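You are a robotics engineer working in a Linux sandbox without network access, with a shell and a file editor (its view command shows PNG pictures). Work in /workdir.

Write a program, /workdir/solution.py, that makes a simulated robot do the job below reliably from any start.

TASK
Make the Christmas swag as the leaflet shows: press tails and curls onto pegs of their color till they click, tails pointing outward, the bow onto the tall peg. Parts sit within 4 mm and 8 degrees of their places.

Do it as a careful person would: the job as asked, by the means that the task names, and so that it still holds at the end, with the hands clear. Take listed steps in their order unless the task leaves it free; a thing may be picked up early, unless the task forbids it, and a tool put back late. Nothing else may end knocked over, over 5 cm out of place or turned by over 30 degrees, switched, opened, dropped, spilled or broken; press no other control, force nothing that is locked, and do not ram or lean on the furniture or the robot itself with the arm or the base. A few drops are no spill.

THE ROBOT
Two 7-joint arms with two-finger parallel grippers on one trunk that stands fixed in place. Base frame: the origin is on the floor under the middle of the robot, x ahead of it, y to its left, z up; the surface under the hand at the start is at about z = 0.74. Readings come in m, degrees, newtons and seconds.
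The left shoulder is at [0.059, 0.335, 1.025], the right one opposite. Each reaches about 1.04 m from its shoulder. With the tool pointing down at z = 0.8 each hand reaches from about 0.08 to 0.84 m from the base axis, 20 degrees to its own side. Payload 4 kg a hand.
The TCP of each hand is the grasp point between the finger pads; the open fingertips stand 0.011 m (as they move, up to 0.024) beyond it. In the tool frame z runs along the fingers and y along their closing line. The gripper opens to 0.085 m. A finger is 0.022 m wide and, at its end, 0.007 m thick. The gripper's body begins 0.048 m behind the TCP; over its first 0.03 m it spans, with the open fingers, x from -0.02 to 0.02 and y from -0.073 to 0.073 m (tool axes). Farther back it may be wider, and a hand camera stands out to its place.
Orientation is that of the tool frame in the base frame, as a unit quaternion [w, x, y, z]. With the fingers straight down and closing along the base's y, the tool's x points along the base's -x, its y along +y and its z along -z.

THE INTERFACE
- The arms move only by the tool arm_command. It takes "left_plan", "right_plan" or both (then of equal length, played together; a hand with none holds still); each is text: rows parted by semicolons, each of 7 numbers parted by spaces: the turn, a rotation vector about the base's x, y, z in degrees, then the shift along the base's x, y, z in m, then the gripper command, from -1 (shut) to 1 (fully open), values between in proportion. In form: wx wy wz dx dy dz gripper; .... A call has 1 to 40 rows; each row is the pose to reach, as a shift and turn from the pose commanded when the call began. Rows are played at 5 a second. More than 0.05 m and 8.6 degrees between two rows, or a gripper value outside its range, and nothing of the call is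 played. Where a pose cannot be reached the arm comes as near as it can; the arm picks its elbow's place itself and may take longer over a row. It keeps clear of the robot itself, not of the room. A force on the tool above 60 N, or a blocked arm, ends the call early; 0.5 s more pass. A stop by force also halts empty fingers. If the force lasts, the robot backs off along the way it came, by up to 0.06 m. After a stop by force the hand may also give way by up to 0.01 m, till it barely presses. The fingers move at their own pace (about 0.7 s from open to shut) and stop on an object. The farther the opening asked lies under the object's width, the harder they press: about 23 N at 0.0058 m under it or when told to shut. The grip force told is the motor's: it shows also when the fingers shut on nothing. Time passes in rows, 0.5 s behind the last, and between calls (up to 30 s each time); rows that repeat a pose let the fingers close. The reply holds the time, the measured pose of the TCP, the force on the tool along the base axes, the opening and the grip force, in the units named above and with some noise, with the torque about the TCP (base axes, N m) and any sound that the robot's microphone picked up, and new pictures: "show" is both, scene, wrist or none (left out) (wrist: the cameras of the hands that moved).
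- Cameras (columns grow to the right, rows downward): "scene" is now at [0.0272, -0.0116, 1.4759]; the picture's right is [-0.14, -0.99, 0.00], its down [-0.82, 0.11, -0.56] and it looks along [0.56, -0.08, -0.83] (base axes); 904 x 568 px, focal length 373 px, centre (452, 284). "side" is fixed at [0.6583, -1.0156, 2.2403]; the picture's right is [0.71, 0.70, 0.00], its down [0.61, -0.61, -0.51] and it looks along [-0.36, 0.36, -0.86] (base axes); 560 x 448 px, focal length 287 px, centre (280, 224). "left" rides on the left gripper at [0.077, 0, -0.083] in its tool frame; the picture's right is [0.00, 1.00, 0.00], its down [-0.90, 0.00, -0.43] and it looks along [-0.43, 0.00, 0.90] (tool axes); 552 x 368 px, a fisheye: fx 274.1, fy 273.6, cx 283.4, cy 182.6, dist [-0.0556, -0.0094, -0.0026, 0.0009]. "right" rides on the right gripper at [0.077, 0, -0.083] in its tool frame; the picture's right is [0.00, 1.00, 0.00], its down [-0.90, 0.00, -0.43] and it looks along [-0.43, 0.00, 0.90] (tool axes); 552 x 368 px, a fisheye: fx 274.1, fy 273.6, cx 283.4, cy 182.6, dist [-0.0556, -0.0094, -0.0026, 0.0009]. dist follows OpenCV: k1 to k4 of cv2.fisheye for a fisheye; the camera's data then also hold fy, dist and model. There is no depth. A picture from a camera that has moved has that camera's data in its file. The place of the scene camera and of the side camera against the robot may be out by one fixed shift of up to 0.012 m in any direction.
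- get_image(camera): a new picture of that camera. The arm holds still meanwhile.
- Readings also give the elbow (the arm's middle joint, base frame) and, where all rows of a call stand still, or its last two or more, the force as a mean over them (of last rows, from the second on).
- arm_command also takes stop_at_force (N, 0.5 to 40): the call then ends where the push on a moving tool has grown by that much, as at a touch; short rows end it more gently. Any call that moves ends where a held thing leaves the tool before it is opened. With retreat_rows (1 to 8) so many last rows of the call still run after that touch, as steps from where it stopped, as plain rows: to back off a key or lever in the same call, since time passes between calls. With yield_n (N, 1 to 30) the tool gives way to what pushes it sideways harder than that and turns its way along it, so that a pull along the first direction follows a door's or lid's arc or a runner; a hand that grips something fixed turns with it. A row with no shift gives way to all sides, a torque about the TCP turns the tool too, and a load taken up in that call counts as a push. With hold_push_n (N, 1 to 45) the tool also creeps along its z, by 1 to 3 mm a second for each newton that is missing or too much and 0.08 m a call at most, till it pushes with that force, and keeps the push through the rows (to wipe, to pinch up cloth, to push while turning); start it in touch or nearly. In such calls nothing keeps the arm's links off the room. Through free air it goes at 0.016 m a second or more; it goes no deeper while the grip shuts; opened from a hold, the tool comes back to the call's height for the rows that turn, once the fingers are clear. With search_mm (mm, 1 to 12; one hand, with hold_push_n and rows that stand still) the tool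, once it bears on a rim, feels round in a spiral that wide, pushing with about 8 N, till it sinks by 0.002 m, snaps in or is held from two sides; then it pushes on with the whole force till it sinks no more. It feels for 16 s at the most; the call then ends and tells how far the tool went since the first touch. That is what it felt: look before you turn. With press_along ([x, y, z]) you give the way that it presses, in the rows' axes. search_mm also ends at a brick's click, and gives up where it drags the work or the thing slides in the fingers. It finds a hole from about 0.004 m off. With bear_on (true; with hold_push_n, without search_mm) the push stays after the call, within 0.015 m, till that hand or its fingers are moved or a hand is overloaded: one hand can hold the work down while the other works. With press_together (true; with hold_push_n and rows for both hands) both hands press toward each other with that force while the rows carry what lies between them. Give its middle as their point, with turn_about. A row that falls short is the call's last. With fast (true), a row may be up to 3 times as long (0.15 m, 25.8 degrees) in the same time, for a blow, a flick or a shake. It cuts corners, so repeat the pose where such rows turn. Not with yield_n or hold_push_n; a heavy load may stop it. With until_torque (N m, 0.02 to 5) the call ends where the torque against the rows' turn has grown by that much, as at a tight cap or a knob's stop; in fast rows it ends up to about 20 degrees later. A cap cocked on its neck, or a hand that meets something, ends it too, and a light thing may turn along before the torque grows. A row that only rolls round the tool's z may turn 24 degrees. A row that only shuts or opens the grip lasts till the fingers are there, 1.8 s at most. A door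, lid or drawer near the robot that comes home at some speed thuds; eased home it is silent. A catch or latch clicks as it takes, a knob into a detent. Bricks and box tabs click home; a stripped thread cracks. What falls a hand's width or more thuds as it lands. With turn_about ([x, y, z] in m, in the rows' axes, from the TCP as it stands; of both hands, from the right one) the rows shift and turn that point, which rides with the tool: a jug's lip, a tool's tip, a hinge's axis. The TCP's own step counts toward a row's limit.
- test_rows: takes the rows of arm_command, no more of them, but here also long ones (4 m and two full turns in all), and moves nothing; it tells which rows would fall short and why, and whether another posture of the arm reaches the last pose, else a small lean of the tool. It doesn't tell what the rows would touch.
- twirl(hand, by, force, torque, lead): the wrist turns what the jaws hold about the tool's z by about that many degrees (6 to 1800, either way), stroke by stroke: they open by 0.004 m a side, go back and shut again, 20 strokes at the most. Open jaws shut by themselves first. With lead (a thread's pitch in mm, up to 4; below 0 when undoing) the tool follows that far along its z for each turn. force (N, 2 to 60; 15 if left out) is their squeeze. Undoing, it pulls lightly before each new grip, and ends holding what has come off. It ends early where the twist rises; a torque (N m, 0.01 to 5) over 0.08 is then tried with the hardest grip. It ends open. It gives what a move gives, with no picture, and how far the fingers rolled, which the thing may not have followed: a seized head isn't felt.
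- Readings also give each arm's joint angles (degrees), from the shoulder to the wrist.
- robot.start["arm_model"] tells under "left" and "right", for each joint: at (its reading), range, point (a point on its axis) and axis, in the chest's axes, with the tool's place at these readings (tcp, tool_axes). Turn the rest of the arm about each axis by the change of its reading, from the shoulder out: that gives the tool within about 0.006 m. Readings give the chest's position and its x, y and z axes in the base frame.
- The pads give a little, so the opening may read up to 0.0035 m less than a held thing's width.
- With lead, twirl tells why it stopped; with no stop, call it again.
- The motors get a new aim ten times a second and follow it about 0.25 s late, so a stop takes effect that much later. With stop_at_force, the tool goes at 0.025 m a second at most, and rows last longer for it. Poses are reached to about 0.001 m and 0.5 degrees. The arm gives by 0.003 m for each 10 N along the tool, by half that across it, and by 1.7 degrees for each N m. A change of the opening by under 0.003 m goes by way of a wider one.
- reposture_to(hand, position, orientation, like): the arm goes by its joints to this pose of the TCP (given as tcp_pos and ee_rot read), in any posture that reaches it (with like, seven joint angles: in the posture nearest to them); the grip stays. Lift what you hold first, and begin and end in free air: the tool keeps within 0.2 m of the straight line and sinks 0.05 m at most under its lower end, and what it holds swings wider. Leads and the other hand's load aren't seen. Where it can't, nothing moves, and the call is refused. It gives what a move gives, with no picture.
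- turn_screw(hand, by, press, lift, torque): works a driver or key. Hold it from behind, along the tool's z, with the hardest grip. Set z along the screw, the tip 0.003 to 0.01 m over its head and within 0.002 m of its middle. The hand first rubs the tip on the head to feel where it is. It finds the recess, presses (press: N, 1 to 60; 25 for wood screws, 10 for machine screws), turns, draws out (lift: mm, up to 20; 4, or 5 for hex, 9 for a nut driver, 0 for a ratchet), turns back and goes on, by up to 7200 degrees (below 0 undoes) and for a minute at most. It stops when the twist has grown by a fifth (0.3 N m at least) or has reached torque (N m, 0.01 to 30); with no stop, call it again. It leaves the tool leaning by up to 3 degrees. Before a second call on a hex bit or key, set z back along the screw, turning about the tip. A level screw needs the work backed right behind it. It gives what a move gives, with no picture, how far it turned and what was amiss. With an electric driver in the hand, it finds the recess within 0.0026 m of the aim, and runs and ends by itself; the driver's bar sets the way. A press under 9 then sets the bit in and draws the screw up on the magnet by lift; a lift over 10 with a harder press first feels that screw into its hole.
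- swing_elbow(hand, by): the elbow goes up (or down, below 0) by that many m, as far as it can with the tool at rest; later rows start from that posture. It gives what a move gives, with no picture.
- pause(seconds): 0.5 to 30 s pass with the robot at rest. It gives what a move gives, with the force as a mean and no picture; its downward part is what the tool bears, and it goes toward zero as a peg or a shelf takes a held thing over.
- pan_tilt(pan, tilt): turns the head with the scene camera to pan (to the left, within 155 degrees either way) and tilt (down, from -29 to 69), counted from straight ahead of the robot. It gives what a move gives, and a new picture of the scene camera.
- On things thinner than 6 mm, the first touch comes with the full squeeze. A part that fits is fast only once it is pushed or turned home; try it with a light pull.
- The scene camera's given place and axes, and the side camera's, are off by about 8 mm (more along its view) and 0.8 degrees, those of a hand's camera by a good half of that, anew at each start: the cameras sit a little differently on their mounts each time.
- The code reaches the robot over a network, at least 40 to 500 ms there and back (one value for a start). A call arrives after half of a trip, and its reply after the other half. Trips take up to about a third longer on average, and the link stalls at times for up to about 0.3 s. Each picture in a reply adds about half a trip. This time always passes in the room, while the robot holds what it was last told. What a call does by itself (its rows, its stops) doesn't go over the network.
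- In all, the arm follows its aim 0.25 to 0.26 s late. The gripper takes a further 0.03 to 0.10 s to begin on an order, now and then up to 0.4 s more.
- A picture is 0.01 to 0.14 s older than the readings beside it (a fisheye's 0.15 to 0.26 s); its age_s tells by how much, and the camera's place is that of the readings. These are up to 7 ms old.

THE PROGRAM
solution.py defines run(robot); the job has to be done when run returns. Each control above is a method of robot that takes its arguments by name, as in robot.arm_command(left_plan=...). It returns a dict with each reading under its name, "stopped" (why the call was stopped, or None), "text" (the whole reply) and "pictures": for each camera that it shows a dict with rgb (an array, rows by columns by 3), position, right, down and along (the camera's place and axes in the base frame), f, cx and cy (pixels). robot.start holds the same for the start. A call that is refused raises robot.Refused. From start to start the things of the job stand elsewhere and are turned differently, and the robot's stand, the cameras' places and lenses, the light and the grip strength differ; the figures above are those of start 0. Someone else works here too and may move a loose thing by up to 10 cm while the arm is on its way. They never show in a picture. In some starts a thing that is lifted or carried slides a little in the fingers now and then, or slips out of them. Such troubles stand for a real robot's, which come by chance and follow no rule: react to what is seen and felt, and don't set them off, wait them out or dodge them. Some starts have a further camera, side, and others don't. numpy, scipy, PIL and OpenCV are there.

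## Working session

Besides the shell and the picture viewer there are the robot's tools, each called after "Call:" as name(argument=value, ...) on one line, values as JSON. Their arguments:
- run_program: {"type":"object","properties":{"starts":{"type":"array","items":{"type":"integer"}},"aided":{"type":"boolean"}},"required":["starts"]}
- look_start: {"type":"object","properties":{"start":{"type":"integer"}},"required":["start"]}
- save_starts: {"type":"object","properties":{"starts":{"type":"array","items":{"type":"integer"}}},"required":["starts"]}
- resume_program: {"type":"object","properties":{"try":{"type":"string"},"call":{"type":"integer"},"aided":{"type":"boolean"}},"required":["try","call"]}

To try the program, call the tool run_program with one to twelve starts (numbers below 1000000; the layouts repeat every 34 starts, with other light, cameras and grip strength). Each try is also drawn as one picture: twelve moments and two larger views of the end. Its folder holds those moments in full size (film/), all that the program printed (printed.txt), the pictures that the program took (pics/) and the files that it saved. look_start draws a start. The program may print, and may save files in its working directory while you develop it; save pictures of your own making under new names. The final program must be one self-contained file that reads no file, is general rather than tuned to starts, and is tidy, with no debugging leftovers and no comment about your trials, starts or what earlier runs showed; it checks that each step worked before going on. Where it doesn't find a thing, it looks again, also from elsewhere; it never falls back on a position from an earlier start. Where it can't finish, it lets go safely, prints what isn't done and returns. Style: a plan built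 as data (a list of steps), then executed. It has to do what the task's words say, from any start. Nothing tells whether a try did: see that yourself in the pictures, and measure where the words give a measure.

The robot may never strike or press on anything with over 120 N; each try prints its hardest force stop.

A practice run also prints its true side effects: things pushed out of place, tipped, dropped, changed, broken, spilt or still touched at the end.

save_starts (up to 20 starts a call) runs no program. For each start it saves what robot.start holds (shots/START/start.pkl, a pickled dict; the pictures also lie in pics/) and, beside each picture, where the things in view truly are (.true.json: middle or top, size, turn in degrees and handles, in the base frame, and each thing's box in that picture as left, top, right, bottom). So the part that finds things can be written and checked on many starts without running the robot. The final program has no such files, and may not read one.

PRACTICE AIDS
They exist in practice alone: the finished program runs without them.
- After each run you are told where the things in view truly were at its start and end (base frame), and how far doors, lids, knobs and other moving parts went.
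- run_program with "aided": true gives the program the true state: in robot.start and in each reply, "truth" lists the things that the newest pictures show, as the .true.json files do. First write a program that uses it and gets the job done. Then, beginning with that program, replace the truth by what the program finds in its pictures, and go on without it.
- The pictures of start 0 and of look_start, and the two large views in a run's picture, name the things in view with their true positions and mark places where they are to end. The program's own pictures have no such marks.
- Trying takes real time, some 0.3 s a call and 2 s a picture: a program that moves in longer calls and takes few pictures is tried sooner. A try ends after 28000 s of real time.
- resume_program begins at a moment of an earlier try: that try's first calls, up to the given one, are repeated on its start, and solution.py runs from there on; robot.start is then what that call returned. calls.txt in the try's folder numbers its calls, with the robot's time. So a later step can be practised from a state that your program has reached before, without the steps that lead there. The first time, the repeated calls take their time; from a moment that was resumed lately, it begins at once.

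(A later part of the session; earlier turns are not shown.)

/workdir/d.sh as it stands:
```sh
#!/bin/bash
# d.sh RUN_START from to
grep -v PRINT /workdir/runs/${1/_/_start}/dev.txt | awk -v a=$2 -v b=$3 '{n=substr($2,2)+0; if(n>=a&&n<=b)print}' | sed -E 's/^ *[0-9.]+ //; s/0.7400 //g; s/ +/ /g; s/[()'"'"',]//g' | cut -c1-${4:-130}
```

Call:
run_program(starts=[22,15,32,19,11,4,0,2,17,29,30,9], aided=true)

```text
start 22: the program ran to its end; ended at 1431 s after 617 calls; force stops 0; side effects: none; picture: runs/015_start22/film.png
truly, at the start (base frame, m): wire tree frame middle [0.434, 0.099, 0.763], turned 95.0 degrees; dotted ribbon tails middle [0.324, 0.555, 0.757], turned -2.0 degrees; dotted ribbon tails middle [0.305, 0.732, 0.757], turned -37.0 degrees; dotted ribbon tails middle [0.453, 0.48, 0.757], turned -1.0 degrees; dotted ribbon tails middle [0.467, 0.653, 0.757], turned -2.0 degrees; striped ribbon tails middle [0.294, -0.309, 0.757], turned -68.0 degrees; striped ribbon tails middle [0.333, -0.487, 0.757], turned 5.0 degrees; striped ribbon tails middle [0.483, -0.351, 0.757], turned 6.0 degrees; striped ribbon tails middle [0.468, -0.528, 0.757], turned 0.0 degrees; jute curl bundle middle [0.57, 0.683, 0.779], turned -172.0 degrees; jute curl bundle middle [0.654, 0.711, 0.779], turned -74.0 degrees; jute curl bundle middle [0.762, 0.517, 0.779], turned 85.0 degrees; jute curl bundle middle [0.58, 0.596, 0.779], turned 73.0 degrees; red mesh curl bundle middle [0.717, -0.363, 0.779], turned -169.0 degrees; red mesh curl bundle middle [0.424, -0.221, 0.779], turned 7.0 degrees; red mesh curl bundle middle [0.677, -0.25, 0.779], turned -7.0 degrees
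truly, at the end (base frame, m): wire tree frame middle [0.396, 0.094, 0.763], turned 95.0 degrees; dotted ribbon tails middle [0.285, 0.211, 0.765], turned 175.0 degrees; dotted ribbon tails middle [0.486, 0.229, 0.765], turned 15.0 degrees; dotted ribbon tails middle [0.573, -0.04, 0.765], turned 16.0 degrees; dotted ribbon tails middle [0.244, -0.068, 0.765], turned 175.0 degrees; striped ribbon tails middle [0.374, 0.37, 0.765], turned 94.0 degrees; striped ribbon tails middle [0.535, 0.08, 0.765], turned 15.0 degrees; striped ribbon tails middle [0.417, -0.154, 0.765], turned -85.0 degrees; striped ribbon tails middle [0.262, 0.057, 0.765], turned 175.0 degrees; jute curl bundle middle [0.393, 0.128, 0.787], turned 95.0 degrees; jute curl bundle middle [0.381, 0.269, 0.787], turned 4.0 degrees; jute curl bundle middle [0.387, 0.202, 0.787], turned -175.0 degrees; jute curl bundle middle [0.4, 0.053, 0.787], turned 4.0 degrees; red mesh curl bundle middle [0.478, 0.029, 0.787], turned -176.0 degrees; red mesh curl bundle middle [0.326, 0.017, 0.787], turned -176.0 degrees; red mesh curl bundle middle [0.335, 0.088, 0.787], turned 4.0 degrees
snaps 19 setbacks 0 clock 1430.8 real 2361 cpu 228

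start 15: the program ran to its end; ended at 1230 s after 532 calls; force stops 0; side effects: none; picture: runs/015_start15/film.png
truly, at the start (base frame, m): wire tree frame middle [0.495, 0.081, 0.763], turned -89.0 degrees; dotted ribbon tails middle [0.345, 0.557, 0.757], turned -145.0 degrees; dotted ribbon tails middle [0.354, 0.771, 0.757], turned -57.0 degrees; dotted ribbon tails middle [0.52, 0.575, 0.757], turned 5.0 degrees; dotted ribbon tails middle [0.551, 0.748, 0.757], turned -55.0 degrees; striped ribbon tails middle [0.346, -0.276, 0.757], turned -40.0 degrees; striped ribbon tails middle [0.378, -0.471, 0.757], turned -10.0 degrees; striped ribbon tails middle [0.524, -0.288, 0.757], turned -9.0 degrees; striped ribbon tails middle [0.526, -0.46, 0.757], turned 4.0 degrees; jute curl bundle middle [0.589, 0.448, 0.779], turned -179.0 degrees; jute curl bundle middle [0.68, 0.693, 0.779], turned -175.0 degrees; jute curl bundle middle [0.697, 0.397, 0.779], turned -76.0 degrees; jute curl bundle middle [0.764, 0.603, 0.779], turned -164.0 degrees; red mesh curl bundle middle [0.726, -0.293, 0.779], turned -98.0 degrees; red mesh curl bundle middle [0.749, -0.378, 0.779], turned -114.0 degrees; red mesh curl bundle middle [0.644, -0.463, 0.779], turned 156.0 degrees
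truly, at the end (base frame, m): wire tree frame middle [0.493, 0.072, 0.763], turned -90.0 degrees; dotted ribbon tails middle [0.328, 0.221, 0.765], turned -170.0 degrees; dotted ribbon tails middle [0.392, -0.055, 0.765], turned -170.0 degrees; dotted ribbon tails middle [0.659, 0.22, 0.765], turned -10.0 degrees; dotted ribbon tails middle [0.594, -0.054, 0.765], turned -9.0 degrees; striped ribbon tails middle [0.494, 0.321, 0.765], turned 89.0 degrees; striped ribbon tails middle [0.492, -0.205, 0.765], turned -91.0 degrees; striped ribbon tails middle [0.63, 0.096, 0.765], turned -11.0 degrees; striped ribbon tails middle [0.356, 0.099, 0.765], turned -171.0 degrees; jute curl bundle middle [0.493, 0.113, 0.787], turned 179.0 degrees; jute curl bundle middle [0.493, -0.037, 0.787], turned 90.0 degrees; jute curl bundle middle [0.493, 0.038, 0.787], turned -91.0 degrees; jute curl bundle middle [0.493, -0.104, 0.787], turned 89.0 degrees; red mesh curl bundle middle [0.417, 0.143, 0.787], turned 179.0 degrees; red mesh curl bundle middle [0.432, 0.073, 0.787], turned -91.0 degrees; red mesh curl bundle middle [0.569, 0.143, 0.787], turned 178.0 degrees
snaps 19 setbacks 0 clock 1229.7 real 2124 cpu 213

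start 32: the program ran to its end; ended at 1770 s after 732 calls; force stops 0; side effects: none; picture: runs/015_start32/film.png
truly, at the start (base frame, m): wire tree frame middle [0.48, 0.046, 0.763], turned -83.0 degrees; dotted ribbon tails middle [0.382, 0.438, 0.757], turned -6.0 degrees; dotted ribbon tails middle [0.349, 0.602, 0.757], turned -91.0 degrees; dotted ribbon tails middle [0.521, 0.419, 0.757], turned 4.0 degrees; dotted ribbon tails middle [0.572, 0.584, 0.757], turned 137.0 degrees; striped ribbon tails middle [0.349, -0.421, 0.757], turned -66.0 degrees; striped ribbon tails middle [0.329, -0.601, 0.757], turned 62.0 degrees; striped ribbon tails middle [0.511, -0.439, 0.757], turned -2.0 degrees; striped ribbon tails middle [0.524, -0.618, 0.757], turned 108.0 degrees; jute curl bundle middle [0.72, 0.55, 0.779], turned 12.0 degrees; jute curl bundle middle [0.697, 0.451, 0.779], turned -114.0 degrees; jute curl bundle middle [0.633, 0.366, 0.779], turned -113.0 degrees; jute curl bundle middle [0.798, 0.326, 0.779], turned 152.0 degrees; red mesh curl bundle middle [0.51, -0.274, 0.779], turned 149.0 degrees; red mesh curl bundle middle [0.615, -0.363, 0.779], turned -161.0 degrees; red mesh curl bundle middle [0.874, -0.491, 0.779], turned 82.0 degrees
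truly, at the end (base frame, m): wire tree frame middle [0.485, 0.051, 0.763], turned -83.0 degrees; dotted ribbon tails middle [0.303, 0.179, 0.765], turned -163.0 degrees; dotted ribbon tails middle [0.4, -0.086, 0.765], turned -163.0 degrees; dotted ribbon tails middle [0.632, 0.219, 0.765], turned -3.0 degrees; dotted ribbon tails middle [0.6, -0.062, 0.765], turned -3.0 degrees; striped ribbon tails middle [0.517, -0.224, 0.765], turned -84.0 degrees; striped ribbon tails middle [0.618, 0.093, 0.765], turned -3.0 degrees; striped ribbon tails middle [0.456, 0.299, 0.765], turned 96.0 degrees; striped ribbon tails middle [0.346, 0.061, 0.765], turned -163.0 degrees; jute curl bundle middle [0.489, 0.018, 0.787], turned -84.0 degrees; jute curl bundle middle [0.48, 0.092, 0.787], turned -84.0 degrees; jute curl bundle middle [0.579, 0.161, 0.771], turned -178.0 degrees; jute curl bundle middle [0.498, -0.057, 0.787], turned 97.0 degrees; red mesh curl bundle middle [0.485, 0.562, 0.765], turned 145.0 degrees; red mesh curl bundle middle [0.401, 0.113, 0.787], turned -84.0 degrees; red mesh curl bundle middle [0.874, -0.491, 0.779], turned 82.0 degrees
snaps 12 setbacks 25 clock 1770.1 real 3030 cpu 487

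start 19: the program ran to its end; ended at 1297 s after 575 calls; force stops 0; side effects: none; picture: runs/015_start19/film.png
truly, at the start (base frame, m): wire tree frame middle [0.505, 0.001, 0.763], turned -90.0 degrees; dotted ribbon tails middle [0.359, 0.356, 0.757], turned -111.0 degrees; dotted ribbon tails middle [0.353, 0.599, 0.757], turned -47.0 degrees; dotted ribbon tails middle [0.607, 0.398, 0.757], turned 89.0 degrees; dotted ribbon tails middle [0.657, 0.577, 0.757], turned 109.0 degrees; striped ribbon tails middle [0.362, -0.412, 0.757], turned -159.0 degrees; striped ribbon tails middle [0.347, -0.605, 0.757], turned -52.0 degrees; striped ribbon tails middle [0.524, -0.435, 0.757], turned 1.0 degrees; striped ribbon tails middle [0.552, -0.609, 0.757], turned -14.0 degrees; jute curl bundle middle [0.795, 0.595, 0.779], turned -44.0 degrees; jute curl bundle middle [0.817, 0.482, 0.779], turned -120.0 degrees; jute curl bundle middle [0.492, 0.374, 0.779], turned -131.0 degrees; jute curl bundle middle [0.72, 0.372, 0.779], turned -110.0 degrees; red mesh curl bundle middle [0.655, -0.385, 0.779], turned -102.0 degrees; red mesh curl bundle middle [0.825, -0.463, 0.779], turned -55.0 degrees; red mesh curl bundle middle [0.699, -0.531, 0.779], turned 119.0 degrees
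truly, at the end (base frame, m): wire tree frame middle [0.499, 0.009, 0.763], turned -90.0 degrees; dotted ribbon tails middle [0.6, -0.116, 0.765], turned -9.0 degrees; dotted ribbon tails middle [0.398, -0.117, 0.765], turned -170.0 degrees; dotted ribbon tails middle [0.664, 0.158, 0.765], turned -10.0 degrees; dotted ribbon tails middle [0.333, 0.158, 0.765], turned -170.0 degrees; striped ribbon tails middle [0.5, -0.268, 0.765], turned -89.0 degrees; striped ribbon tails middle [0.362, 0.034, 0.765], turned -169.0 degrees; striped ribbon tails middle [0.636, 0.036, 0.765], turned -9.0 degrees; striped ribbon tails middle [0.498, 0.259, 0.765], turned 91.0 degrees; jute curl bundle middle [0.499, -0.166, 0.787], turned 90.0 degrees; jute curl bundle middle [0.499, -0.099, 0.787], turned 180.0 degrees; jute curl bundle middle [0.499, -0.024, 0.787], turned 180.0 degrees; jute curl bundle middle [0.499, 0.051, 0.787], turned -91.0 degrees; red mesh curl bundle middle [0.423, 0.08, 0.787], turned -91.0 degrees; red mesh curl bundle middle [0.555, -0.059, 0.787], turned -89.0 degrees; red mesh curl bundle middle [0.438, 0.01, 0.787], turned 180.0 degrees
snaps 19 setbacks 2 clock 1296.9 real 2225 cpu 233

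start 11: the program ran to its end; ended at 1296 s after 568 calls; force stops 0; side effects: none; picture: runs/015_start11/film.png
truly, at the start (base frame, m): wire tree frame middle [0.448, -0.069, 0.763], turned -89.0 degrees; dotted ribbon tails middle [0.322, 0.355, 0.757], turned 6.0 degrees; dotted ribbon tails middle [0.272, 0.523, 0.757], turned -111.0 degrees; dotted ribbon tails middle [0.545, 0.292, 0.757], turned 8.0 degrees; dotted ribbon tails middle [0.53, 0.556, 0.757], turned -20.0 degrees; striped ribbon tails middle [0.31, -0.429, 0.757], turned -104.0 degrees; striped ribbon tails middle [0.328, -0.607, 0.757], turned 9.0 degrees; striped ribbon tails middle [0.461, -0.505, 0.757], turned -4.0 degrees; striped ribbon tails middle [0.504, -0.665, 0.757], turned 4.0 degrees; jute curl bundle middle [0.58, 0.421, 0.779], turned 67.0 degrees; jute curl bundle middle [0.407, 0.24, 0.779], turned 97.0 degrees; jute curl bundle middle [0.688, 0.382, 0.779], turned -132.0 degrees; jute curl bundle middle [0.78, 0.441, 0.779], turned 43.0 degrees; red mesh curl bundle middle [0.581, -0.424, 0.779], turned 172.0 degrees; red mesh curl bundle middle [0.613, -0.572, 0.779], turned -3.0 degrees; red mesh curl bundle middle [0.491, -0.379, 0.779], turned -73.0 degrees
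truly, at the end (base frame, m): wire tree frame middle [0.452, -0.08, 0.763], turned -90.0 degrees; dotted ribbon tails middle [0.285, 0.067, 0.765], turned -169.0 degrees; dotted ribbon tails middle [0.352, -0.207, 0.765], turned -169.0 degrees; dotted ribbon tails middle [0.616, 0.07, 0.765], turned -10.0 degrees; dotted ribbon tails middle [0.553, -0.206, 0.765], turned -10.0 degrees; striped ribbon tails middle [0.453, -0.357, 0.765], turned -91.0 degrees; striped ribbon tails middle [0.451, 0.169, 0.765], turned 89.0 degrees; striped ribbon tails middle [0.588, -0.054, 0.765], turned -10.0 degrees; striped ribbon tails middle [0.315, -0.055, 0.765], turned -171.0 degrees; jute curl bundle middle [0.451, -0.039, 0.787], turned 89.0 degrees; jute curl bundle middle [0.452, -0.189, 0.787], turned -1.0 degrees; jute curl bundle middle [0.452, -0.114, 0.787], turned 180.0 degrees; jute curl bundle middle [0.453, -0.256, 0.787], turned -90.0 degrees; red mesh curl bundle middle [0.391, -0.079, 0.787], turned -179.0 degrees; red mesh curl bundle middle [0.527, -0.009, 0.787], turned 0.0 degrees; red mesh curl bundle middle [0.513, -0.079, 0.787], turned -177.0 degrees
snaps 19 setbacks 1 clock 1295.8 real 2182 cpu 212

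start 4: the program ran to its end; ended at 1715 s after 668 calls; force stops 0; side effects: none; picture: runs/015_start4/film.png
truly, at the start (base frame, m): wire tree frame middle [0.545, 0.049, 0.763], turned -90.0 degrees; dotted ribbon tails middle [0.352, 0.479, 0.757], turned 2.0 degrees; dotted ribbon tails middle [0.397, 0.634, 0.757], turned -174.0 degrees; dotted ribbon tails middle [0.536, 0.416, 0.757], turned -110.0 degrees; dotted ribbon tails middle [0.566, 0.606, 0.757], turned -66.0 degrees; striped ribbon tails middle [0.37, -0.38, 0.757], turned -169.0 degrees; striped ribbon tails middle [0.347, -0.571, 0.757], turned -52.0 degrees; striped ribbon tails middle [0.508, -0.395, 0.757], turned 0.0 degrees; striped ribbon tails middle [0.548, -0.555, 0.757], turned 8.0 degrees; jute curl bundle middle [0.772, 0.443, 0.779], turned 91.0 degrees; jute curl bundle middle [0.337, 0.344, 0.779], turned -101.0 degrees; jute curl bundle middle [0.694, 0.434, 0.779], turned -105.0 degrees; jute curl bundle middle [0.761, 0.528, 0.779], turned -115.0 degrees; red mesh curl bundle middle [0.614, -0.319, 0.779], turned 121.0 degrees; red mesh curl bundle middle [0.899, -0.505, 0.779], turned -35.0 degrees; red mesh curl bundle middle [0.466, -0.251, 0.779], turned 11.0 degrees
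truly, at the end (base frame, m): wire tree frame middle [0.503, 0.046, 0.763], turned -90.0 degrees; dotted ribbon tails middle [0.339, 0.196, 0.765], turned -170.0 degrees; dotted ribbon tails middle [0.603, -0.081, 0.765], turned -10.0 degrees; dotted ribbon tails middle [0.401, -0.08, 0.765], turned -170.0 degrees; dotted ribbon tails middle [0.67, 0.193, 0.765], turned -11.0 degrees; striped ribbon tails middle [0.502, -0.231, 0.765], turned -89.0 degrees; striped ribbon tails middle [0.64, 0.071, 0.765], turned -9.0 degrees; striped ribbon tails middle [0.367, 0.071, 0.765], turned -169.0 degrees; striped ribbon tails middle [0.505, 0.295, 0.765], turned 90.0 degrees; jute curl bundle middle [0.502, -0.063, 0.787], turned -2.0 degrees; jute curl bundle middle [0.502, -0.13, 0.787], turned -91.0 degrees; jute curl bundle middle [0.503, 0.087, 0.787], turned -91.0 degrees; jute curl bundle middle [0.503, 0.012, 0.787], turned 179.0 degrees; red mesh curl bundle middle [0.442, 0.048, 0.787], turned 180.0 degrees; red mesh curl bundle middle [0.447, -0.022, 0.787], turned -91.0 degrees; red mesh curl bundle middle [0.58, 0.116, 0.787], turned 179.0 degrees
snaps 19 setbacks 2 clock 1714.8 real 2690 cpu 266

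start 0: the program ran to its end; ended at 2817 s after 1106 calls; force stops 0; side effects: none; picture: runs/015_start0/film.png
truly, at the start (base frame, m): wire tree frame middle [0.518, -0.076, 0.763], turned -89.0 degrees; dotted ribbon tails middle [0.33, 0.364, 0.757], turned -6.0 degrees; dotted ribbon tails middle [0.332, 0.509, 0.757], turned -93.0 degrees; dotted ribbon tails middle [0.475, 0.369, 0.757], turned -174.0 degrees; dotted ribbon tails middle [0.51, 0.524, 0.757], turned 71.0 degrees; striped ribbon tails middle [0.326, -0.424, 0.757], turned -4.0 degrees; striped ribbon tails middle [0.307, -0.703, 0.757], turned 168.0 degrees; striped ribbon tails middle [0.476, -0.442, 0.757], turned -171.0 degrees; striped ribbon tails middle [0.496, -0.653, 0.757], turned -9.0 degrees; jute curl bundle middle [0.459, 0.248, 0.779], turned -154.0 degrees; jute curl bundle middle [0.638, 0.279, 0.779], turned -62.0 degrees; jute curl bundle middle [0.576, 0.399, 0.779], turned 96.0 degrees; jute curl bundle middle [0.639, 0.518, 0.779], turned -8.0 degrees; red mesh curl bundle middle [0.595, -0.378, 0.779], turned -108.0 degrees; red mesh curl bundle middle [0.594, -0.53, 0.779], turned -19.0 degrees; red mesh curl bundle middle [0.343, -0.559, 0.779], turned -136.0 degrees
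truly, at the end (base frame, m): wire tree frame middle [0.51, -0.075, 0.763], turned -89.0 degrees; dotted ribbon tails middle [0.332, 0.284, 0.754], turned 45.0 degrees; dotted ribbon tails middle [0.655, 0.025, 0.767], turned -45.0 degrees; dotted ribbon tails middle [0.341, 0.07, 0.765], turned -169.0 degrees; dotted ribbon tails middle [0.672, 0.078, 0.765], turned -9.0 degrees; striped ribbon tails middle [0.326, -0.424, 0.757], turned -4.0 degrees; striped ribbon tails middle [0.307, -0.703, 0.757], turned 168.0 degrees; striped ribbon tails middle [0.476, -0.442, 0.757], turned -171.0 degrees; striped ribbon tails middle [0.496, -0.653, 0.757], turned -9.0 degrees; jute curl bundle middle [0.459, 0.248, 0.779], turned -154.0 degrees; jute curl bundle middle [0.638, 0.279, 0.779], turned -62.0 degrees; jute curl bundle middle [0.576, 0.399, 0.779], turned 96.0 degrees; jute curl bundle middle [0.639, 0.518, 0.779], turned -8.0 degrees; red mesh curl bundle middle [0.595, -0.378, 0.779], turned -108.0 degrees; red mesh curl bundle middle [0.594, -0.53, 0.779], turned -19.0 degrees; red mesh curl bundle middle [0.343, -0.559, 0.779], turned -136.0 degrees
snaps 2 setbacks 11 clock 2816.5 real 4501 cpu 879

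start 2: the program ran to its end; ended at 2859 s after 1240 calls; force stops 0; side effects: none; picture: runs/015_start2/film.png
truly, at the start (base frame, m): wire tree frame middle [0.419, 0.051, 0.763], turned 76.0 degrees; dotted ribbon tails middle [0.301, 0.51, 0.757], turned 159.0 degrees; dotted ribbon tails middle [0.276, 0.673, 0.757], turned -3.0 degrees; dotted ribbon tails middle [0.566, 0.653, 0.757], turned -93.0 degrees; dotted ribbon tails middle [0.429, 0.677, 0.757], turned -4.0 degrees; striped ribbon tails middle [0.271, -0.331, 0.757], turned -6.0 degrees; striped ribbon tails middle [0.259, -0.498, 0.757], turned -71.0 degrees; striped ribbon tails middle [0.416, -0.353, 0.757], turned 6.0 degrees; striped ribbon tails middle [0.415, -0.507, 0.757], turned 3.0 degrees; jute curl bundle middle [0.626, 0.523, 0.779], turned 122.0 degrees; jute curl bundle middle [0.479, 0.545, 0.779], turned 27.0 degrees; jute curl bundle middle [0.69, 0.429, 0.779], turned -42.0 degrees; jute curl bundle middle [0.801, 0.532, 0.779], turned 7.0 degrees; red mesh curl bundle middle [0.536, -0.313, 0.779], turned -30.0 degrees; red mesh curl bundle middle [0.756, -0.348, 0.779], turned -149.0 degrees; red mesh curl bundle middle [0.556, -0.542, 0.779], turned 75.0 degrees
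truly, at the end (base frame, m): wire tree frame middle [0.411, 0.048, 0.763], turned 75.0 degrees; dotted ribbon tails middle [0.345, 0.196, 0.765], turned 154.0 degrees; dotted ribbon tails middle [0.534, -0.138, 0.765], turned -4.0 degrees; dotted ribbon tails middle [0.541, 0.145, 0.765], turned -4.0 degrees; dotted ribbon tails middle [0.213, -0.054, 0.765], turned 155.0 degrees; striped ribbon tails middle [0.349, -0.194, 0.765], turned -103.0 degrees; striped ribbon tails middle [0.272, 0.057, 0.765], turned 156.0 degrees; striped ribbon tails middle [0.48, 0.316, 0.765], turned 77.0 degrees; striped ribbon tails middle [0.537, -0.012, 0.765], turned -4.0 degrees; jute curl bundle middle [0.401, 0.008, 0.787], turned 165.0 degrees; jute curl bundle middle [0.438, 0.153, 0.787], turned 166.0 degrees; jute curl bundle middle [0.455, 0.218, 0.787], turned 76.0 degrees; jute curl bundle middle [0.42, 0.08, 0.787], turned -105.0 degrees; red mesh curl bundle middle [0.466, -0.04, 0.787], turned -15.0 degrees; red mesh curl bundle middle [0.756, -0.348, 0.779], turned -149.0 degrees; red mesh curl bundle middle [0.457, -0.242, 0.765], turned 61.0 degrees
snaps 14 setbacks 16 clock 2849.8 real 4506 cpu 634

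start 17: the program ran to its end; ended at 3143 s after 1115 calls; force stops 0; side effects: none; picture: runs/015_start17/film.png
truly, at the start (base frame, m): wire tree frame middle [0.45, -0.032, 0.763], turned -89.0 degrees; dotted ribbon tails middle [0.262, 0.332, 0.757], turned -4.0 degrees; dotted ribbon tails middle [0.278, 0.547, 0.757], turned 2.0 degrees; dotted ribbon tails middle [0.418, 0.366, 0.757], turned -1.0 degrees; dotted ribbon tails middle [0.409, 0.527, 0.757], turned 4.0 degrees; striped ribbon tails middle [0.256, -0.461, 0.757], turned 52.0 degrees; striped ribbon tails middle [0.252, -0.662, 0.757], turned 3.0 degrees; striped ribbon tails middle [0.412, -0.504, 0.757], turned 1.0 degrees; striped ribbon tails middle [0.415, -0.66, 0.757], turned -6.0 degrees; jute curl bundle middle [0.708, 0.226, 0.779], turned 3.0 degrees; jute curl bundle middle [0.513, 0.544, 0.779], turned -172.0 degrees; jute curl bundle middle [0.535, 0.281, 0.779], turned -151.0 degrees; jute curl bundle middle [0.614, 0.314, 0.779], turned 177.0 degrees; red mesh curl bundle middle [0.513, -0.445, 0.779], turned -161.0 degrees; red mesh curl bundle middle [0.54, -0.535, 0.779], turned -147.0 degrees; red mesh curl bundle middle [0.598, -0.426, 0.779], turned -52.0 degrees
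truly, at the end (base frame, m): wire tree frame middle [0.419, -0.022, 0.763], turned -88.0 degrees; dotted ribbon tails middle [0.323, -0.151, 0.765], turned -168.0 degrees; dotted ribbon tails middle [0.525, -0.144, 0.765], turned -7.0 degrees; dotted ribbon tails middle [0.249, 0.121, 0.765], turned -168.0 degrees; dotted ribbon tails middle [0.58, 0.133, 0.765], turned -7.0 degrees; striped ribbon tails middle [0.282, -0.002, 0.765], turned -166.0 degrees; striped ribbon tails middle [0.382, 0.196, 0.772], turned -22.0 degrees; striped ribbon tails middle [0.41, 0.228, 0.765], turned 93.0 degrees; striped ribbon tails middle [0.555, 0.01, 0.765], turned -7.0 degrees; jute curl bundle middle [0.708, 0.226, 0.779], turned 3.0 degrees; jute curl bundle middle [0.513, 0.544, 0.779], turned -172.0 degrees; jute curl bundle middle [0.535, 0.281, 0.779], turned -151.0 degrees; jute curl bundle middle [0.614, 0.314, 0.779], turned 177.0 degrees; red mesh curl bundle middle [0.513, -0.445, 0.779], turned -161.0 degrees; red mesh curl bundle middle [0.54, -0.535, 0.779], turned -147.0 degrees; red mesh curl bundle middle [0.598, -0.426, 0.779], turned -52.0 degrees
snaps 7 setbacks 11 clock 3136.9 real 4503 cpu 659

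start 29: the program ran to its end; ended at 2954 s after 1137 calls; force stops 0; side effects: none; picture: runs/015_start29/film.png
truly, at the start (base frame, m): wire tree frame middle [0.517, -0.067, 0.763], turned -89.0 degrees; dotted ribbon tails middle [0.312, 0.305, 0.757], turned -21.0 degrees; dotted ribbon tails middle [0.333, 0.53, 0.757], turned -64.0 degrees; dotted ribbon tails middle [0.487, 0.383, 0.757], turned 1.0 degrees; dotted ribbon tails middle [0.749, 0.486, 0.757], turned 21.0 degrees; striped ribbon tails middle [0.325, -0.41, 0.757], turned 0.0 degrees; striped ribbon tails middle [0.307, -0.638, 0.757], turned 2.0 degrees; striped ribbon tails middle [0.456, -0.502, 0.757], turned 6.0 degrees; striped ribbon tails middle [0.429, -0.674, 0.757], turned -2.0 degrees; jute curl bundle middle [0.593, 0.391, 0.779], turned 51.0 degrees; jute curl bundle middle [0.777, 0.278, 0.779], turned 1.0 degrees; jute curl bundle middle [0.443, 0.237, 0.779], turned -120.0 degrees; jute curl bundle middle [0.607, 0.292, 0.779], turned -68.0 degrees; red mesh curl bundle middle [0.873, -0.558, 0.779], turned -100.0 degrees; red mesh curl bundle middle [0.717, -0.63, 0.779], turned 35.0 degrees; red mesh curl bundle middle [0.584, -0.553, 0.779], turned 91.0 degrees
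truly, at the end (base frame, m): wire tree frame middle [0.526, -0.049, 0.763], turned -82.0 degrees; dotted ribbon tails middle [0.644, -0.158, 0.765], turned -1.0 degrees; dotted ribbon tails middle [0.445, -0.188, 0.765], turned -162.0 degrees; dotted ribbon tails middle [0.668, 0.123, 0.765], turned -1.0 degrees; dotted ribbon tails middle [0.34, 0.074, 0.765], turned -162.0 degrees; striped ribbon tails middle [0.566, -0.323, 0.765], turned -82.0 degrees; striped ribbon tails middle [0.657, -0.003, 0.765], turned -1.0 degrees; striped ribbon tails middle [0.489, 0.198, 0.765], turned 98.0 degrees; striped ribbon tails middle [0.387, -0.044, 0.765], turned -161.0 degrees; jute curl bundle middle [0.531, -0.082, 0.787], turned 7.0 degrees; jute curl bundle middle [0.542, -0.156, 0.787], turned -83.0 degrees; jute curl bundle middle [0.552, -0.223, 0.787], turned 95.0 degrees; jute curl bundle middle [0.52, -0.008, 0.787], turned -82.0 degrees; red mesh curl bundle middle [0.465, -0.057, 0.787], turned 8.0 degrees; red mesh curl bundle middle [0.591, -0.109, 0.787], turned 9.0 degrees; red mesh curl bundle middle [0.591, 0.033, 0.787], turned 98.0 degrees
snaps 17 setbacks 10 clock 2952.5 real 4502 cpu 591

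start 30: the program ran to its end; ended at 817 s after 307 calls; force stops 0; side effects: none; picture: runs/015_start30/film.png
truly, at the start (base frame, m): wire tree frame middle [0.446, 0.025, 0.763], turned -92.0 degrees; dotted ribbon tails middle [0.239, 0.448, 0.757], turned -5.0 degrees; dotted ribbon tails middle [0.28, 0.645, 0.757], turned 1.0 degrees; dotted ribbon tails middle [0.458, 0.432, 0.757], turned -32.0 degrees; dotted ribbon tails middle [0.435, 0.63, 0.757], turned 0.0 degrees; striped ribbon tails middle [0.258, -0.335, 0.757], turned -3.0 degrees; striped ribbon tails middle [0.255, -0.609, 0.757], turned 91.0 degrees; striped ribbon tails middle [0.408, -0.395, 0.757], turned 0.0 degrees; striped ribbon tails middle [0.447, -0.558, 0.757], turned 166.0 degrees; jute curl bundle middle [0.534, 0.597, 0.779], turned 110.0 degrees; jute curl bundle middle [0.585, 0.485, 0.779], turned 73.0 degrees; jute curl bundle middle [0.784, 0.439, 0.779], turned 179.0 degrees; jute curl bundle middle [0.753, 0.569, 0.779], turned -17.0 degrees; red mesh curl bundle middle [0.366, -0.283, 0.779], turned -62.0 degrees; red mesh curl bundle middle [0.524, -0.295, 0.779], turned -108.0 degrees; red mesh curl bundle middle [0.644, -0.598, 0.779], turned 138.0 degrees
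truly, at the end (base frame, m): wire tree frame middle [0.418, 0.029, 0.763], turned -96.0 degrees; dotted ribbon tails middle [0.304, -0.086, 0.765], turned -176.0 degrees; dotted ribbon tails middle [0.599, 0.159, 0.765], turned -16.0 degrees; dotted ribbon tails middle [0.269, 0.194, 0.765], turned -176.0 degrees; dotted ribbon tails middle [0.505, -0.108, 0.765], turned -16.0 degrees; striped ribbon tails middle [0.258, -0.335, 0.757], turned -3.0 degrees; striped ribbon tails middle [0.255, -0.609, 0.757], turned 91.0 degrees; striped ribbon tails middle [0.461, -0.258, 0.754], turned -146.0 degrees; striped ribbon tails middle [0.447, -0.558, 0.757], turned 166.0 degrees; jute curl bundle middle [0.534, 0.597, 0.779], turned 110.0 degrees; jute curl bundle middle [0.585, 0.485, 0.779], turned 73.0 degrees; jute curl bundle middle [0.784, 0.439, 0.779], turned 179.0 degrees; jute curl bundle middle [0.753, 0.569, 0.779], turned -17.0 degrees; red mesh curl bundle middle [0.366, -0.283, 0.779], turned -62.0 degrees; red mesh curl bundle middle [0.526, -0.297, 0.779], turned -95.0 degrees; red mesh curl bundle middle [0.644, -0.598, 0.779], turned 138.0 degrees
snaps 4 setbacks 25 clock 816.8 real 1476 cpu 217

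start 9: the program ran to its end; ended at 2917 s after 1178 calls; force stops 0; side effects: none; picture: runs/015_start9/film.png
truly, at the start (base frame, m): wire tree frame middle [0.534, 0.027, 0.763], turned -83.0 degrees; dotted ribbon tails middle [0.32, 0.491, 0.757], turned 92.0 degrees; dotted ribbon tails middle [0.491, 0.385, 0.757], turned -172.0 degrees; dotted ribbon tails middle [0.72, 0.536, 0.757], turned 146.0 degrees; dotted ribbon tails middle [0.488, 0.579, 0.757], turned -23.0 degrees; striped ribbon tails middle [0.261, -0.373, 0.757], turned -42.0 degrees; striped ribbon tails middle [0.313, -0.622, 0.757], turned -90.0 degrees; striped ribbon tails middle [0.51, -0.368, 0.757], turned 47.0 degrees; striped ribbon tails middle [0.459, -0.569, 0.757], turned -3.0 degrees; jute curl bundle middle [0.79, 0.391, 0.779], turned 155.0 degrees; jute curl bundle middle [0.307, 0.351, 0.779], turned -105.0 degrees; jute curl bundle middle [0.777, 0.298, 0.779], turned 11.0 degrees; jute curl bundle middle [0.661, 0.362, 0.779], turned 106.0 degrees; red mesh curl bundle middle [0.657, -0.298, 0.779], turned 90.0 degrees; red mesh curl bundle middle [0.58, -0.543, 0.779], turned -145.0 degrees; red mesh curl bundle middle [0.664, -0.653, 0.779], turned -159.0 degrees
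truly, at the end (base frame, m): wire tree frame middle [0.53, 0.038, 0.763], turned -82.0 degrees; dotted ribbon tails middle [0.675, 0.207, 0.765], turned -2.0 degrees; dotted ribbon tails middle [0.447, -0.101, 0.765], turned -162.0 degrees; dotted ribbon tails middle [0.347, 0.163, 0.765], turned -162.0 degrees; dotted ribbon tails middle [0.647, -0.073, 0.765], turned -2.0 degrees; striped ribbon tails middle [0.568, -0.236, 0.765], turned -81.0 degrees; striped ribbon tails middle [0.392, 0.044, 0.765], turned -161.0 degrees; striped ribbon tails middle [0.663, 0.082, 0.765], turned -2.0 degrees; striped ribbon tails middle [0.497, 0.285, 0.765], turned 98.0 degrees; jute curl bundle middle [0.535, 0.005, 0.787], turned 99.0 degrees; jute curl bundle middle [0.545, -0.07, 0.787], turned 97.0 degrees; jute curl bundle middle [0.554, -0.136, 0.787], turned 7.0 degrees; jute curl bundle middle [0.525, 0.079, 0.787], turned 96.0 degrees; red mesh curl bundle middle [0.446, 0.099, 0.787], turned 97.0 degrees; red mesh curl bundle middle [0.619, -0.175, 0.765], turned -68.0 degrees; red mesh curl bundle middle [0.595, -0.023, 0.787], turned -173.0 degrees
snaps 17 setbacks 14 clock 2915.4 real 4501 cpu 638
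```

```bash
cd /workdir; for s in 22 15 19 11 4 32 0 2 17 29 30 9; do echo "== $s: $(grep -E 'leaflet \(|room' runs/015_start$s/dev.txt | grep -v STEP | grep -v PRINT | sed -E 's/^ *[0-9.]+ //; s/0.7400 //g; s/ t0//g; s/ 0.0000 y/ y/; s/table.*leaflet.*//' | tr '\n' ' ' | cut -c1-200)"; done; for s in 22 15 19 11 4; do echo "== $s"; ./d.sh 015_$s 5 9999 | grep -E 'drag|SETB|NONE|gone|!!|repost|swing|sought|identify' | grep -v 'reposture_to right .*-8\.' | head -20; done
```

```text
== 22: #35 leaflet (0.6682 0.2131 y-9.1) head (0.0125 0.0012 y0.5) #39  #99 room 0.0 (0.4090 0.1131 y95.1) 
== 15: #34 leaflet (0.7864 0.1837 y0.2) head (-0.0069 -0.0047 y0.2) #38  #78 room 0.0 (0.4957 0.0686 y-89.1) 
== 19: #34 leaflet (0.7467 0.0698 y6.9) head (0.0087 -0.0107 y-0.0) #37  #82 room 0.0 (0.5052 -0.0123 y-89.8) 
== 11: #35 leaflet (0.7122 0.0977 y-5.3) head (-0.0039 0.0062 y0.3) #38  #81 room 0.0 (0.4485 -0.0817 y-89.3) 
== 4: #34 leaflet (0.7309 0.1223 y-2.6) head (0.0212 -0.0153 y-0.4) #38  #87 room 0.0 (0.5123 0.0336 y-90.1) 
== 32: #34 leaflet (0.7496 0.0593 y-7.7) head (0.0110 0.0038 y-0.3) #37  #81 room 0.0 (0.4822 0.0327 y-83.1) 
== 0: #35 leaflet (0.7333 -0.0151 y0.3) head (-0.0137 -0.0133 y0.7) #38  #96 room 0.0 (0.5093 -0.0886 y-88.6) 
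== 2: #35 leaflet (0.6551 0.1455 y-1.4) head (0.0097 -0.0050 y0.5) #39  #83 room 0.0 (0.4229 0.0636 y75.6) 
== 17: #35 leaflet (0.6315 -0.0858 y-1.5) head (-0.0145 -0.0152 y-0.3) #38  #96 room 0.0 (0.4154 -0.0471 y-88.8) 
== 29: #35 leaflet (0.7140 -0.0080 y-5.1) head (-0.0044 -0.0021 y0.9) #38  #94 room 0.0 (0.4998 -0.0802 y-89.5) 
== 30: #34 leaflet (0.6687 0.0211 y4.4) head (0.0120 -0.0081 y0.7) #38  #95 room 0.0 (0.4240 0.0111 y-93.2) 
== 9: #34 leaflet (0.7382 0.0378 y1.1) head (0.0185 -0.0069 y0.2) #38  #94 room 0.0 (0.5306 0.0136 y-83.2) 
== 22
#6 reposture_to right [-10.3 19.8 -24.3 77.8 7.9 84.0 166.5] [-6.3 13.5 1.2 64.5 -7.2 52.5 8.9]
#164 choose NONE dot0.2708 0.7578 y-37.0 t0 s0.92
#169 drag True dot0.2587 0.6889 y-37.0 t0 s0.92
#171 gone
#175 choose NONE dot0.2706 0.7564 y-37.1 t0 s0.92
#180 drag True dot0.2584 0.6874 y-37.1 t0 s0.92
#182 gone
#186 choose NONE dot0.2701 0.7513 y-37.0 t0 s0.90
#191 drag True dot0.2580 0.6823 y-37.0 t0 s0.90
#193 gone
#197 choose NONE dot0.2688 0.7492 y-36.9 t0 s0.90
#202 drag True dot0.2567 0.6803 y-36.9 t0 s0.90
#204 gone
#208 choose NONE dot0.2681 0.7476 y-36.8 t0 s0.90
#213 drag True dot0.2560 0.6787 y-36.8 t0 s0.90
#216 swing_elbow left [-119.0 40.6 -70.6 114.4 35.3 49.6 44.2] [-95.1 23.5 -28.9 115.2 -2.3 41.8 81.9]
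#216 !! swing_elbow None None [left hand out of reach approached as far as the arm can: row 1]
#595 sought 0.3962 0.1082 y94.4 t0
#603 sought 0.3962 0.1082 y94.4 t0
== 15
#6 reposture_to right [-12.6 20.5 -28.0 77.4 9.4 84.2 165.2] [-6.6 13.5 0.8 64.5 -7.2 52.6 8.7]
#151 choose NONE dot0.3306 0.8065 y-56.8 t0 s0.91
#156 drag True dot0.3185 0.7376 y-56.8 t0 s0.91
#158 gone
#163 choose NONE dot0.3296 0.8026 y-56.8 t0 s0.90
#168 drag True dot0.3174 0.7336 y-56.8 t0 s0.90
#170 gone
#514 sought 0.4935 0.0564 y-90.4 t0
#520 sought 0.4935 0.0564 y-90.4 t0
== 19
#6 reposture_to right [-21.6 23.1 -43.0 77.4 15.5 85.3 159.7] [-9.4 13.7 -2.9 64.4 -5.7 52.4 8.6]
#340 !! arm_command stopped in row 12 left hand: the held thing left the tool; the commanded pose is now the measured one thud []
#340 SETBACK the jute curl slipped out of the fingers
#354 identify [jut] [0.638 0.297] jut0.6725 0.3243 0.7660 y-140.7 t90 s0.86
#483 !! arm_command stopped in row 10 right hand: the held thing left the tool; the commanded pose is now the measured one thud []
#483 SETBACK the red curl slipped out of the fingers
#557 sought 0.4986 -0.0073 y-90.2 t0
#563 sought 0.4986 -0.0073 y-90.2 t0
== 11
#130 SETBACK the dotted tail has been moved
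#134 choose NONE dot0.2870 0.5632 y-111.1 t0 s0.89
#139 drag True dot0.3070 0.5286 y-111.1 t0 s0.89
#141 choose NONE dot0.2959 0.5504 y-111.1 t0 s0.88
#146 drag True dot0.3080 0.4814 y-111.1 t0 s0.88
#148 gone
#179 gone
== 4
#6 reposture_to right [-21.7 23.2 -43.0 77.3 15.4 85.4 159.9] [-9.1 13.6 -2.4 64.4 -6.3 52.4 8.8]
#117 !! arm_command stopped in row 7 left hand: the held thing left the tool; the commanded pose is now the measured one None []
#117 SETBACK the dotted tail slipped out of the fingers
#176 identify [dot] [0.527 0.4 ] dot0.5098 0.3651 0.7825 y63.7 t169 s0.85
#181 reposture_to left [106.0 27.9 91.6 119.2 -148.7 -34.2 98.5] [-6.4 13.6 1.3 64.3 -7.6 52.8 9.0]
#212 SETBACK the dotted tail slipped out of the fingers
#230 identify [dot] [ 0.349 -0.141] dot0.3137 -0.1563 0.7777 y24.3 t170 s0.91
#258 identify [dot] [0.473 0.536] dot0.4722 0.4971 0.7825 y89.2 t169 s0.85
```

```bash
cd /workdir && ./d.sh 015_32 250 9999 | grep -vE 'frame (True|None)|held' | cut -c1-120
```

```text
#261 SNAP 8 touches 1
#261 STEP press a jute curl onto the tan peg at -0.055 +0.000
#266 choose l jut0.6346 0.3655 y-113.1 t0 s0.79 c0.1 tw [154. 217.] ln -0.0 -0.0 
#274 SETBACK the jute curl slipped out of the fingers
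#278 stock 11 short {}
#288 identify [jut] [0.495 0.163] jut0.4875 0.1203 0.7693 y170.3 t92 s0.84
#288 choose NONE jut0.4875 0.1203 0.7693 y170.3 t92 s0.84
#293 drag True jut0.5575 0.1203 0.7693 y170.3 t92 s0.84
#303 identify [jut] [0.523 0.161] jut0.5158 0.1198 0.7696 y170.4 t90 s0.79
#303 choose NONE jut0.5158 0.1198 0.7696 y170.4 t90 s0.79
#309 drag True jut0.5858 0.1198 0.7696 y170.4 t90 s0.79
#319 identify [jut] [0.593 0.164] jut0.5461 0.1203 0.7777 y-172.0 t104 s0.79
#319 choose NONE jut0.5461 0.1203 0.7777 y-172.0 t104 s0.79
#326 drag True jut0.6119 0.1442 0.7777 y-172.0 t104 s0.79
#329 choose l jut0.6977 0.4498 y-114.0 t0 s0.85 c0.1 tw [146. 217.] ln -0.0 -0.0 
#345 SNAP 9 touches 1
#345 STEP press a jute curl onto the tan peg at +0.020 +0.000
#348 choose l jut0.7196 0.5521 y13.2 t0 s0.84 c1.1 tw [174. 127.] ln 15.0 15.0 
#364 SNAP 10 touches 1
#364 STEP press a jute curl onto the tan peg at +0.095 +0.000
#367 choose l jut0.7970 0.3250 y152.6 t0 s0.84 c1.3 tw [150. 133.] ln 15.0 15.0 
#383 SNAP 11 touches 1
#383 STEP press a jute curl onto the tan peg at +0.162 +0.000
#393 identify [jut] [0.615 0.188] jut0.5564 0.1207 0.7715 y-151.6 t95 s0.78
#393 gone
#395 stock 8 short {}
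#405 identify [jut] [0.564 0.164] jut0.5628 0.1221 0.7654 y-169.0 t78 s0.74
#405 choose NONE jut0.5628 0.1221 0.7654 y-169.0 t78 s0.74
#412 drag True jut0.6003 0.1357 0.7654 y-169.0 t78 s0.74
#423 identify [jut] [0.574 0.164] jut0.5670 0.1207 0.7724 y170.3 t87 s0.78
#423 choose NONE jut0.5670 0.1207 0.7724 y170.3 t87 s0.78
#423 drag None jut0.5670 0.1207 0.7724 y170.3 t87 s0.78
#423 SETBACK no way to fetch the jute curl
#435 identify [jut] [0.574 0.164] jut0.5668 0.1207 0.7722 y170.8 t88 s0.79
#435 choose NONE jut0.5668 0.1207 0.7722 y170.8 t88 s0.79
#435 drag None jut0.5668 0.1207 0.7722 y170.8 t88 s0.79
#435 SETBACK no way to fetch the jute curl
#447 identify [jut] [0.573 0.164] jut0.5668 0.1202 0.7725 y172.6 t89 s0.78
#447 choose NONE jut0.5668 0.1202 0.7725 y172.6 t89 s0.78
#447 drag None jut0.5668 0.1202 0.7725 y172.6 t89 s0.78
#447 SETBACK no way to fetch the jute curl
#459 identify [jut] [0.572 0.164] jut0.5675 0.1206 0.7720 y171.1 t87 s0.78
#459 choose NONE jut0.5675 0.1206 0.7720 y171.1 t87 s0.78
#459 drag None jut0.5675 0.1206 0.7720 y171.1 t87 s0.78
#459 SETBACK no way to fetch the jute curl
#471 identify [jut] [0.571 0.165] jut0.5670 0.1205 0.7719 y170.3 t87 s0.78
#471 choose NONE jut0.5670 0.1205 0.7719 y170.3 t87 s0.78
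#471 drag None jut0.5670 0.1205 0.7719 y170.3 t87 s0.78
#471 SETBACK no way to fetch the jute curl
#483 identify [jut] [0.572 0.164] jut0.5676 0.1203 0.7728 y174.4 t90 s0.78
#483 choose NONE jut0.5676 0.1203 0.7728 y174.4 t90 s0.78
#483 drag None jut0.5676 0.1203 0.7728 y174.4 t90 s0.78
#483 SETBACK no way to fetch the jute curl
#495 identify [jut] [0.572 0.165] jut0.5674 0.1205 0.7728 y172.2 t89 s0.78
#495 choose NONE jut0.5674 0.1205 0.7728 y172.2 t89 s0.78
#495 drag None jut0.5674 0.1205 0.7728 y172.2 t89 s0.78
#495 SETBACK no way to fetch the jute curl
#507 identify [jut] [0.574 0.164] jut0.5675 0.1203 0.7725 y172.5 t88 s0.78
#507 choose NONE jut0.5675 0.1203 0.7725 y172.5 t88 s0.78
#507 drag None jut0.5675 0.1203 0.7725 y172.5 t88 s0.78
#507 SETBACK no way to fetch the jute curl
#507 STEP press a red curl onto the red peg at -0.085 +0.076
#519 identify [jut] [0.573 0.164] jut0.5669 0.1200 0.7728 y172.6 t89 s0.78
#519 choose NONE jut0.5669 0.1200 0.7728 y172.6 t89 s0.78
#519 drag None jut0.5669 0.1200 0.7728 y172.6 t89 s0.78
#519 SETBACK no way to fetch the jute curl
#531 identify [jut] [0.573 0.164] jut0.5669 0.1199 0.7736 y173.9 t90 s0.78
#531 choose NONE jut0.5669 0.1199 0.7736 y173.9 t90 s0.78
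#531 drag None jut0.5669 0.1199 0.7736 y173.9 t90 s0.78
#531 SETBACK no way to fetch the jute curl
#543 identify [jut] [0.573 0.164] jut0.5671 0.1206 0.7722 y171.2 t88 s0.78
#543 choose NONE jut0.5671 0.1206 0.7722 y171.2 t88 s0.78
#543 drag None jut0.5671 0.1206 0.7722 y171.2 t88 s0.78
#543 SETBACK no way to fetch the jute curl
#555 identify [jut] [0.571 0.164] jut0.5673 0.1203 0.7726 y171.6 t88 s0.78
#555 choose NONE jut0.5673 0.1203 0.7726 y171.6 t88 s0.78
#555 drag None jut0.5673 0.1203 0.7726 y171.6 t88 s0.78
#555 SETBACK no way to fetch the jute curl
#567 identify [jut] [0.572 0.164] jut0.5674 0.1204 0.7732 y173.3 t89 s0.78
#567 choose NONE jut0.5674 0.1204 0.7732 y173.3 t89 s0.78
#567 drag None jut0.5674 0.1204 0.7732 y173.3 t89 s0.78
#567 SETBACK no way to fetch the jute curl
#579 identify [jut] [0.573 0.164] jut0.5671 0.1204 0.7723 y171.8 t88 s0.77
#579 choose NONE jut0.5671 0.1204 0.7723 y171.8 t88 s0.77
#579 drag None jut0.5671 0.1204 0.7723 y171.8 t88 s0.77
#579 SETBACK no way to fetch the jute curl
#591 identify [jut] [0.572 0.165] jut0.5676 0.1205 0.7722 y172.3 t88 s0.78
#591 choose NONE jut0.5676 0.1205 0.7722 y172.3 t88 s0.78
#591 drag None jut0.5676 0.1205 0.7722 y172.3 t88 s0.78
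#591 SETBACK no way to fetch the jute curl
#603 identify [jut] [0.573 0.164] jut0.5674 0.1199 0.7735 y173.5 t89 s0.78
#603 choose NONE jut0.5674 0.1199 0.7735 y173.5 t89 s0.78
#603 drag None jut0.5674 0.1199 0.7735 y173.5 t89 s0.78
#603 SETBACK no way to fetch the jute curl
#603 STEP press a red curl onto the red peg at -0.085 -0.076
#615 identify [jut] [0.572 0.164] jut0.5666 0.1208 0.7726 y170.6 t88 s0.78
#615 choose NONE jut0.5666 0.1208 0.7726 y170.6 t88 s0.78
#615 drag None jut0.5666 0.1208 0.7726 y170.6 t88 s0.78
#615 SETBACK no way to fetch the jute curl
#627 identify [jut] [0.573 0.164] jut0.5673 0.1204 0.7722 y171.9 t88 s0.78
#627 choose NONE jut0.5673 0.1204 0.7722 y171.9 t88 s0.78
#627 drag None jut0.5673 0.1204 0.7722 y171.9 t88 s0.78
#627 SETBACK no way to fetch the jute curl
#639 identify [jut] [0.571 0.164] jut0.5674 0.1203 0.7727 y173.1 t89 s0.78
#639 choose NONE jut0.5674 0.1203 0.7727 y173.1 t89 s0.78
#639 drag None jut0.5674 0.1203 0.7727 y173.1 t89 s0.78
#639 SETBACK no way to fetch the jute curl
#651 identify [jut] [0.574 0.165] jut0.5673 0.1203 0.7722 y172.5 t88 s0.78
#651 choose NONE jut0.5673 0.1203 0.7722 y172.5 t88 s0.78
#651 drag None jut0.5673 0.1203 0.7722 y172.5 t88 s0.78
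#651 SETBACK no way to fetch the jute curl
#663 identify [jut] [0.572 0.164] jut0.5646 0.1211 0.7726 y-179.2 t92 s0.78
#663 choose NONE jut0.5646 0.1211 0.7726 y-179.2 t92 s0.78
#670 drag True jut0.6022 0.1348 0.7726 y-179.2 t92 s0.78
#675 choose r red0.6149 -0.3654 y19.8 t0 s0.84 c0.2 tw [247. 226.] ln -0.0 -0.0 
#695 SNAP 12 touches 2
#695 STEP press a red curl onto the red peg at -0.015 +0.061
#708 identify [jut] [0.582 0.167] jut0.5830 0.1222 0.7716 y-179.0 t87 s0.76
#708 choose NONE jut0.5830 0.1222 0.7716 y-179.0 t87 s0.76
#708 drag None jut0.5830 0.1222 0.7716 y-179.0 t87 s0.76
#708 SETBACK no way to fetch the jute curl
#720 identify [jut] [0.581 0.166] jut0.5815 0.1219 0.7730 y-179.4 t89 s0.79
#720 choose NONE jut0.5815 0.1219 0.7730 y-179.4 t89 s0.79
#720 drag None jut0.5815 0.1219 0.7730 y-179.4 t89 s0.79
#720 SETBACK no way to fetch the jute curl
#732 identify [jut] [0.583 0.166] jut0.5830 0.1222 0.7709 y179.3 t86 s0.77
#732 choose NONE jut0.5830 0.1222 0.7709 y179.3 t86 s0.77
#732 drag None jut0.5830 0.1222 0.7709 y179.3 t86 s0.77
#732 SETBACK no way to fetch the jute curl
#732 STOPPED
```

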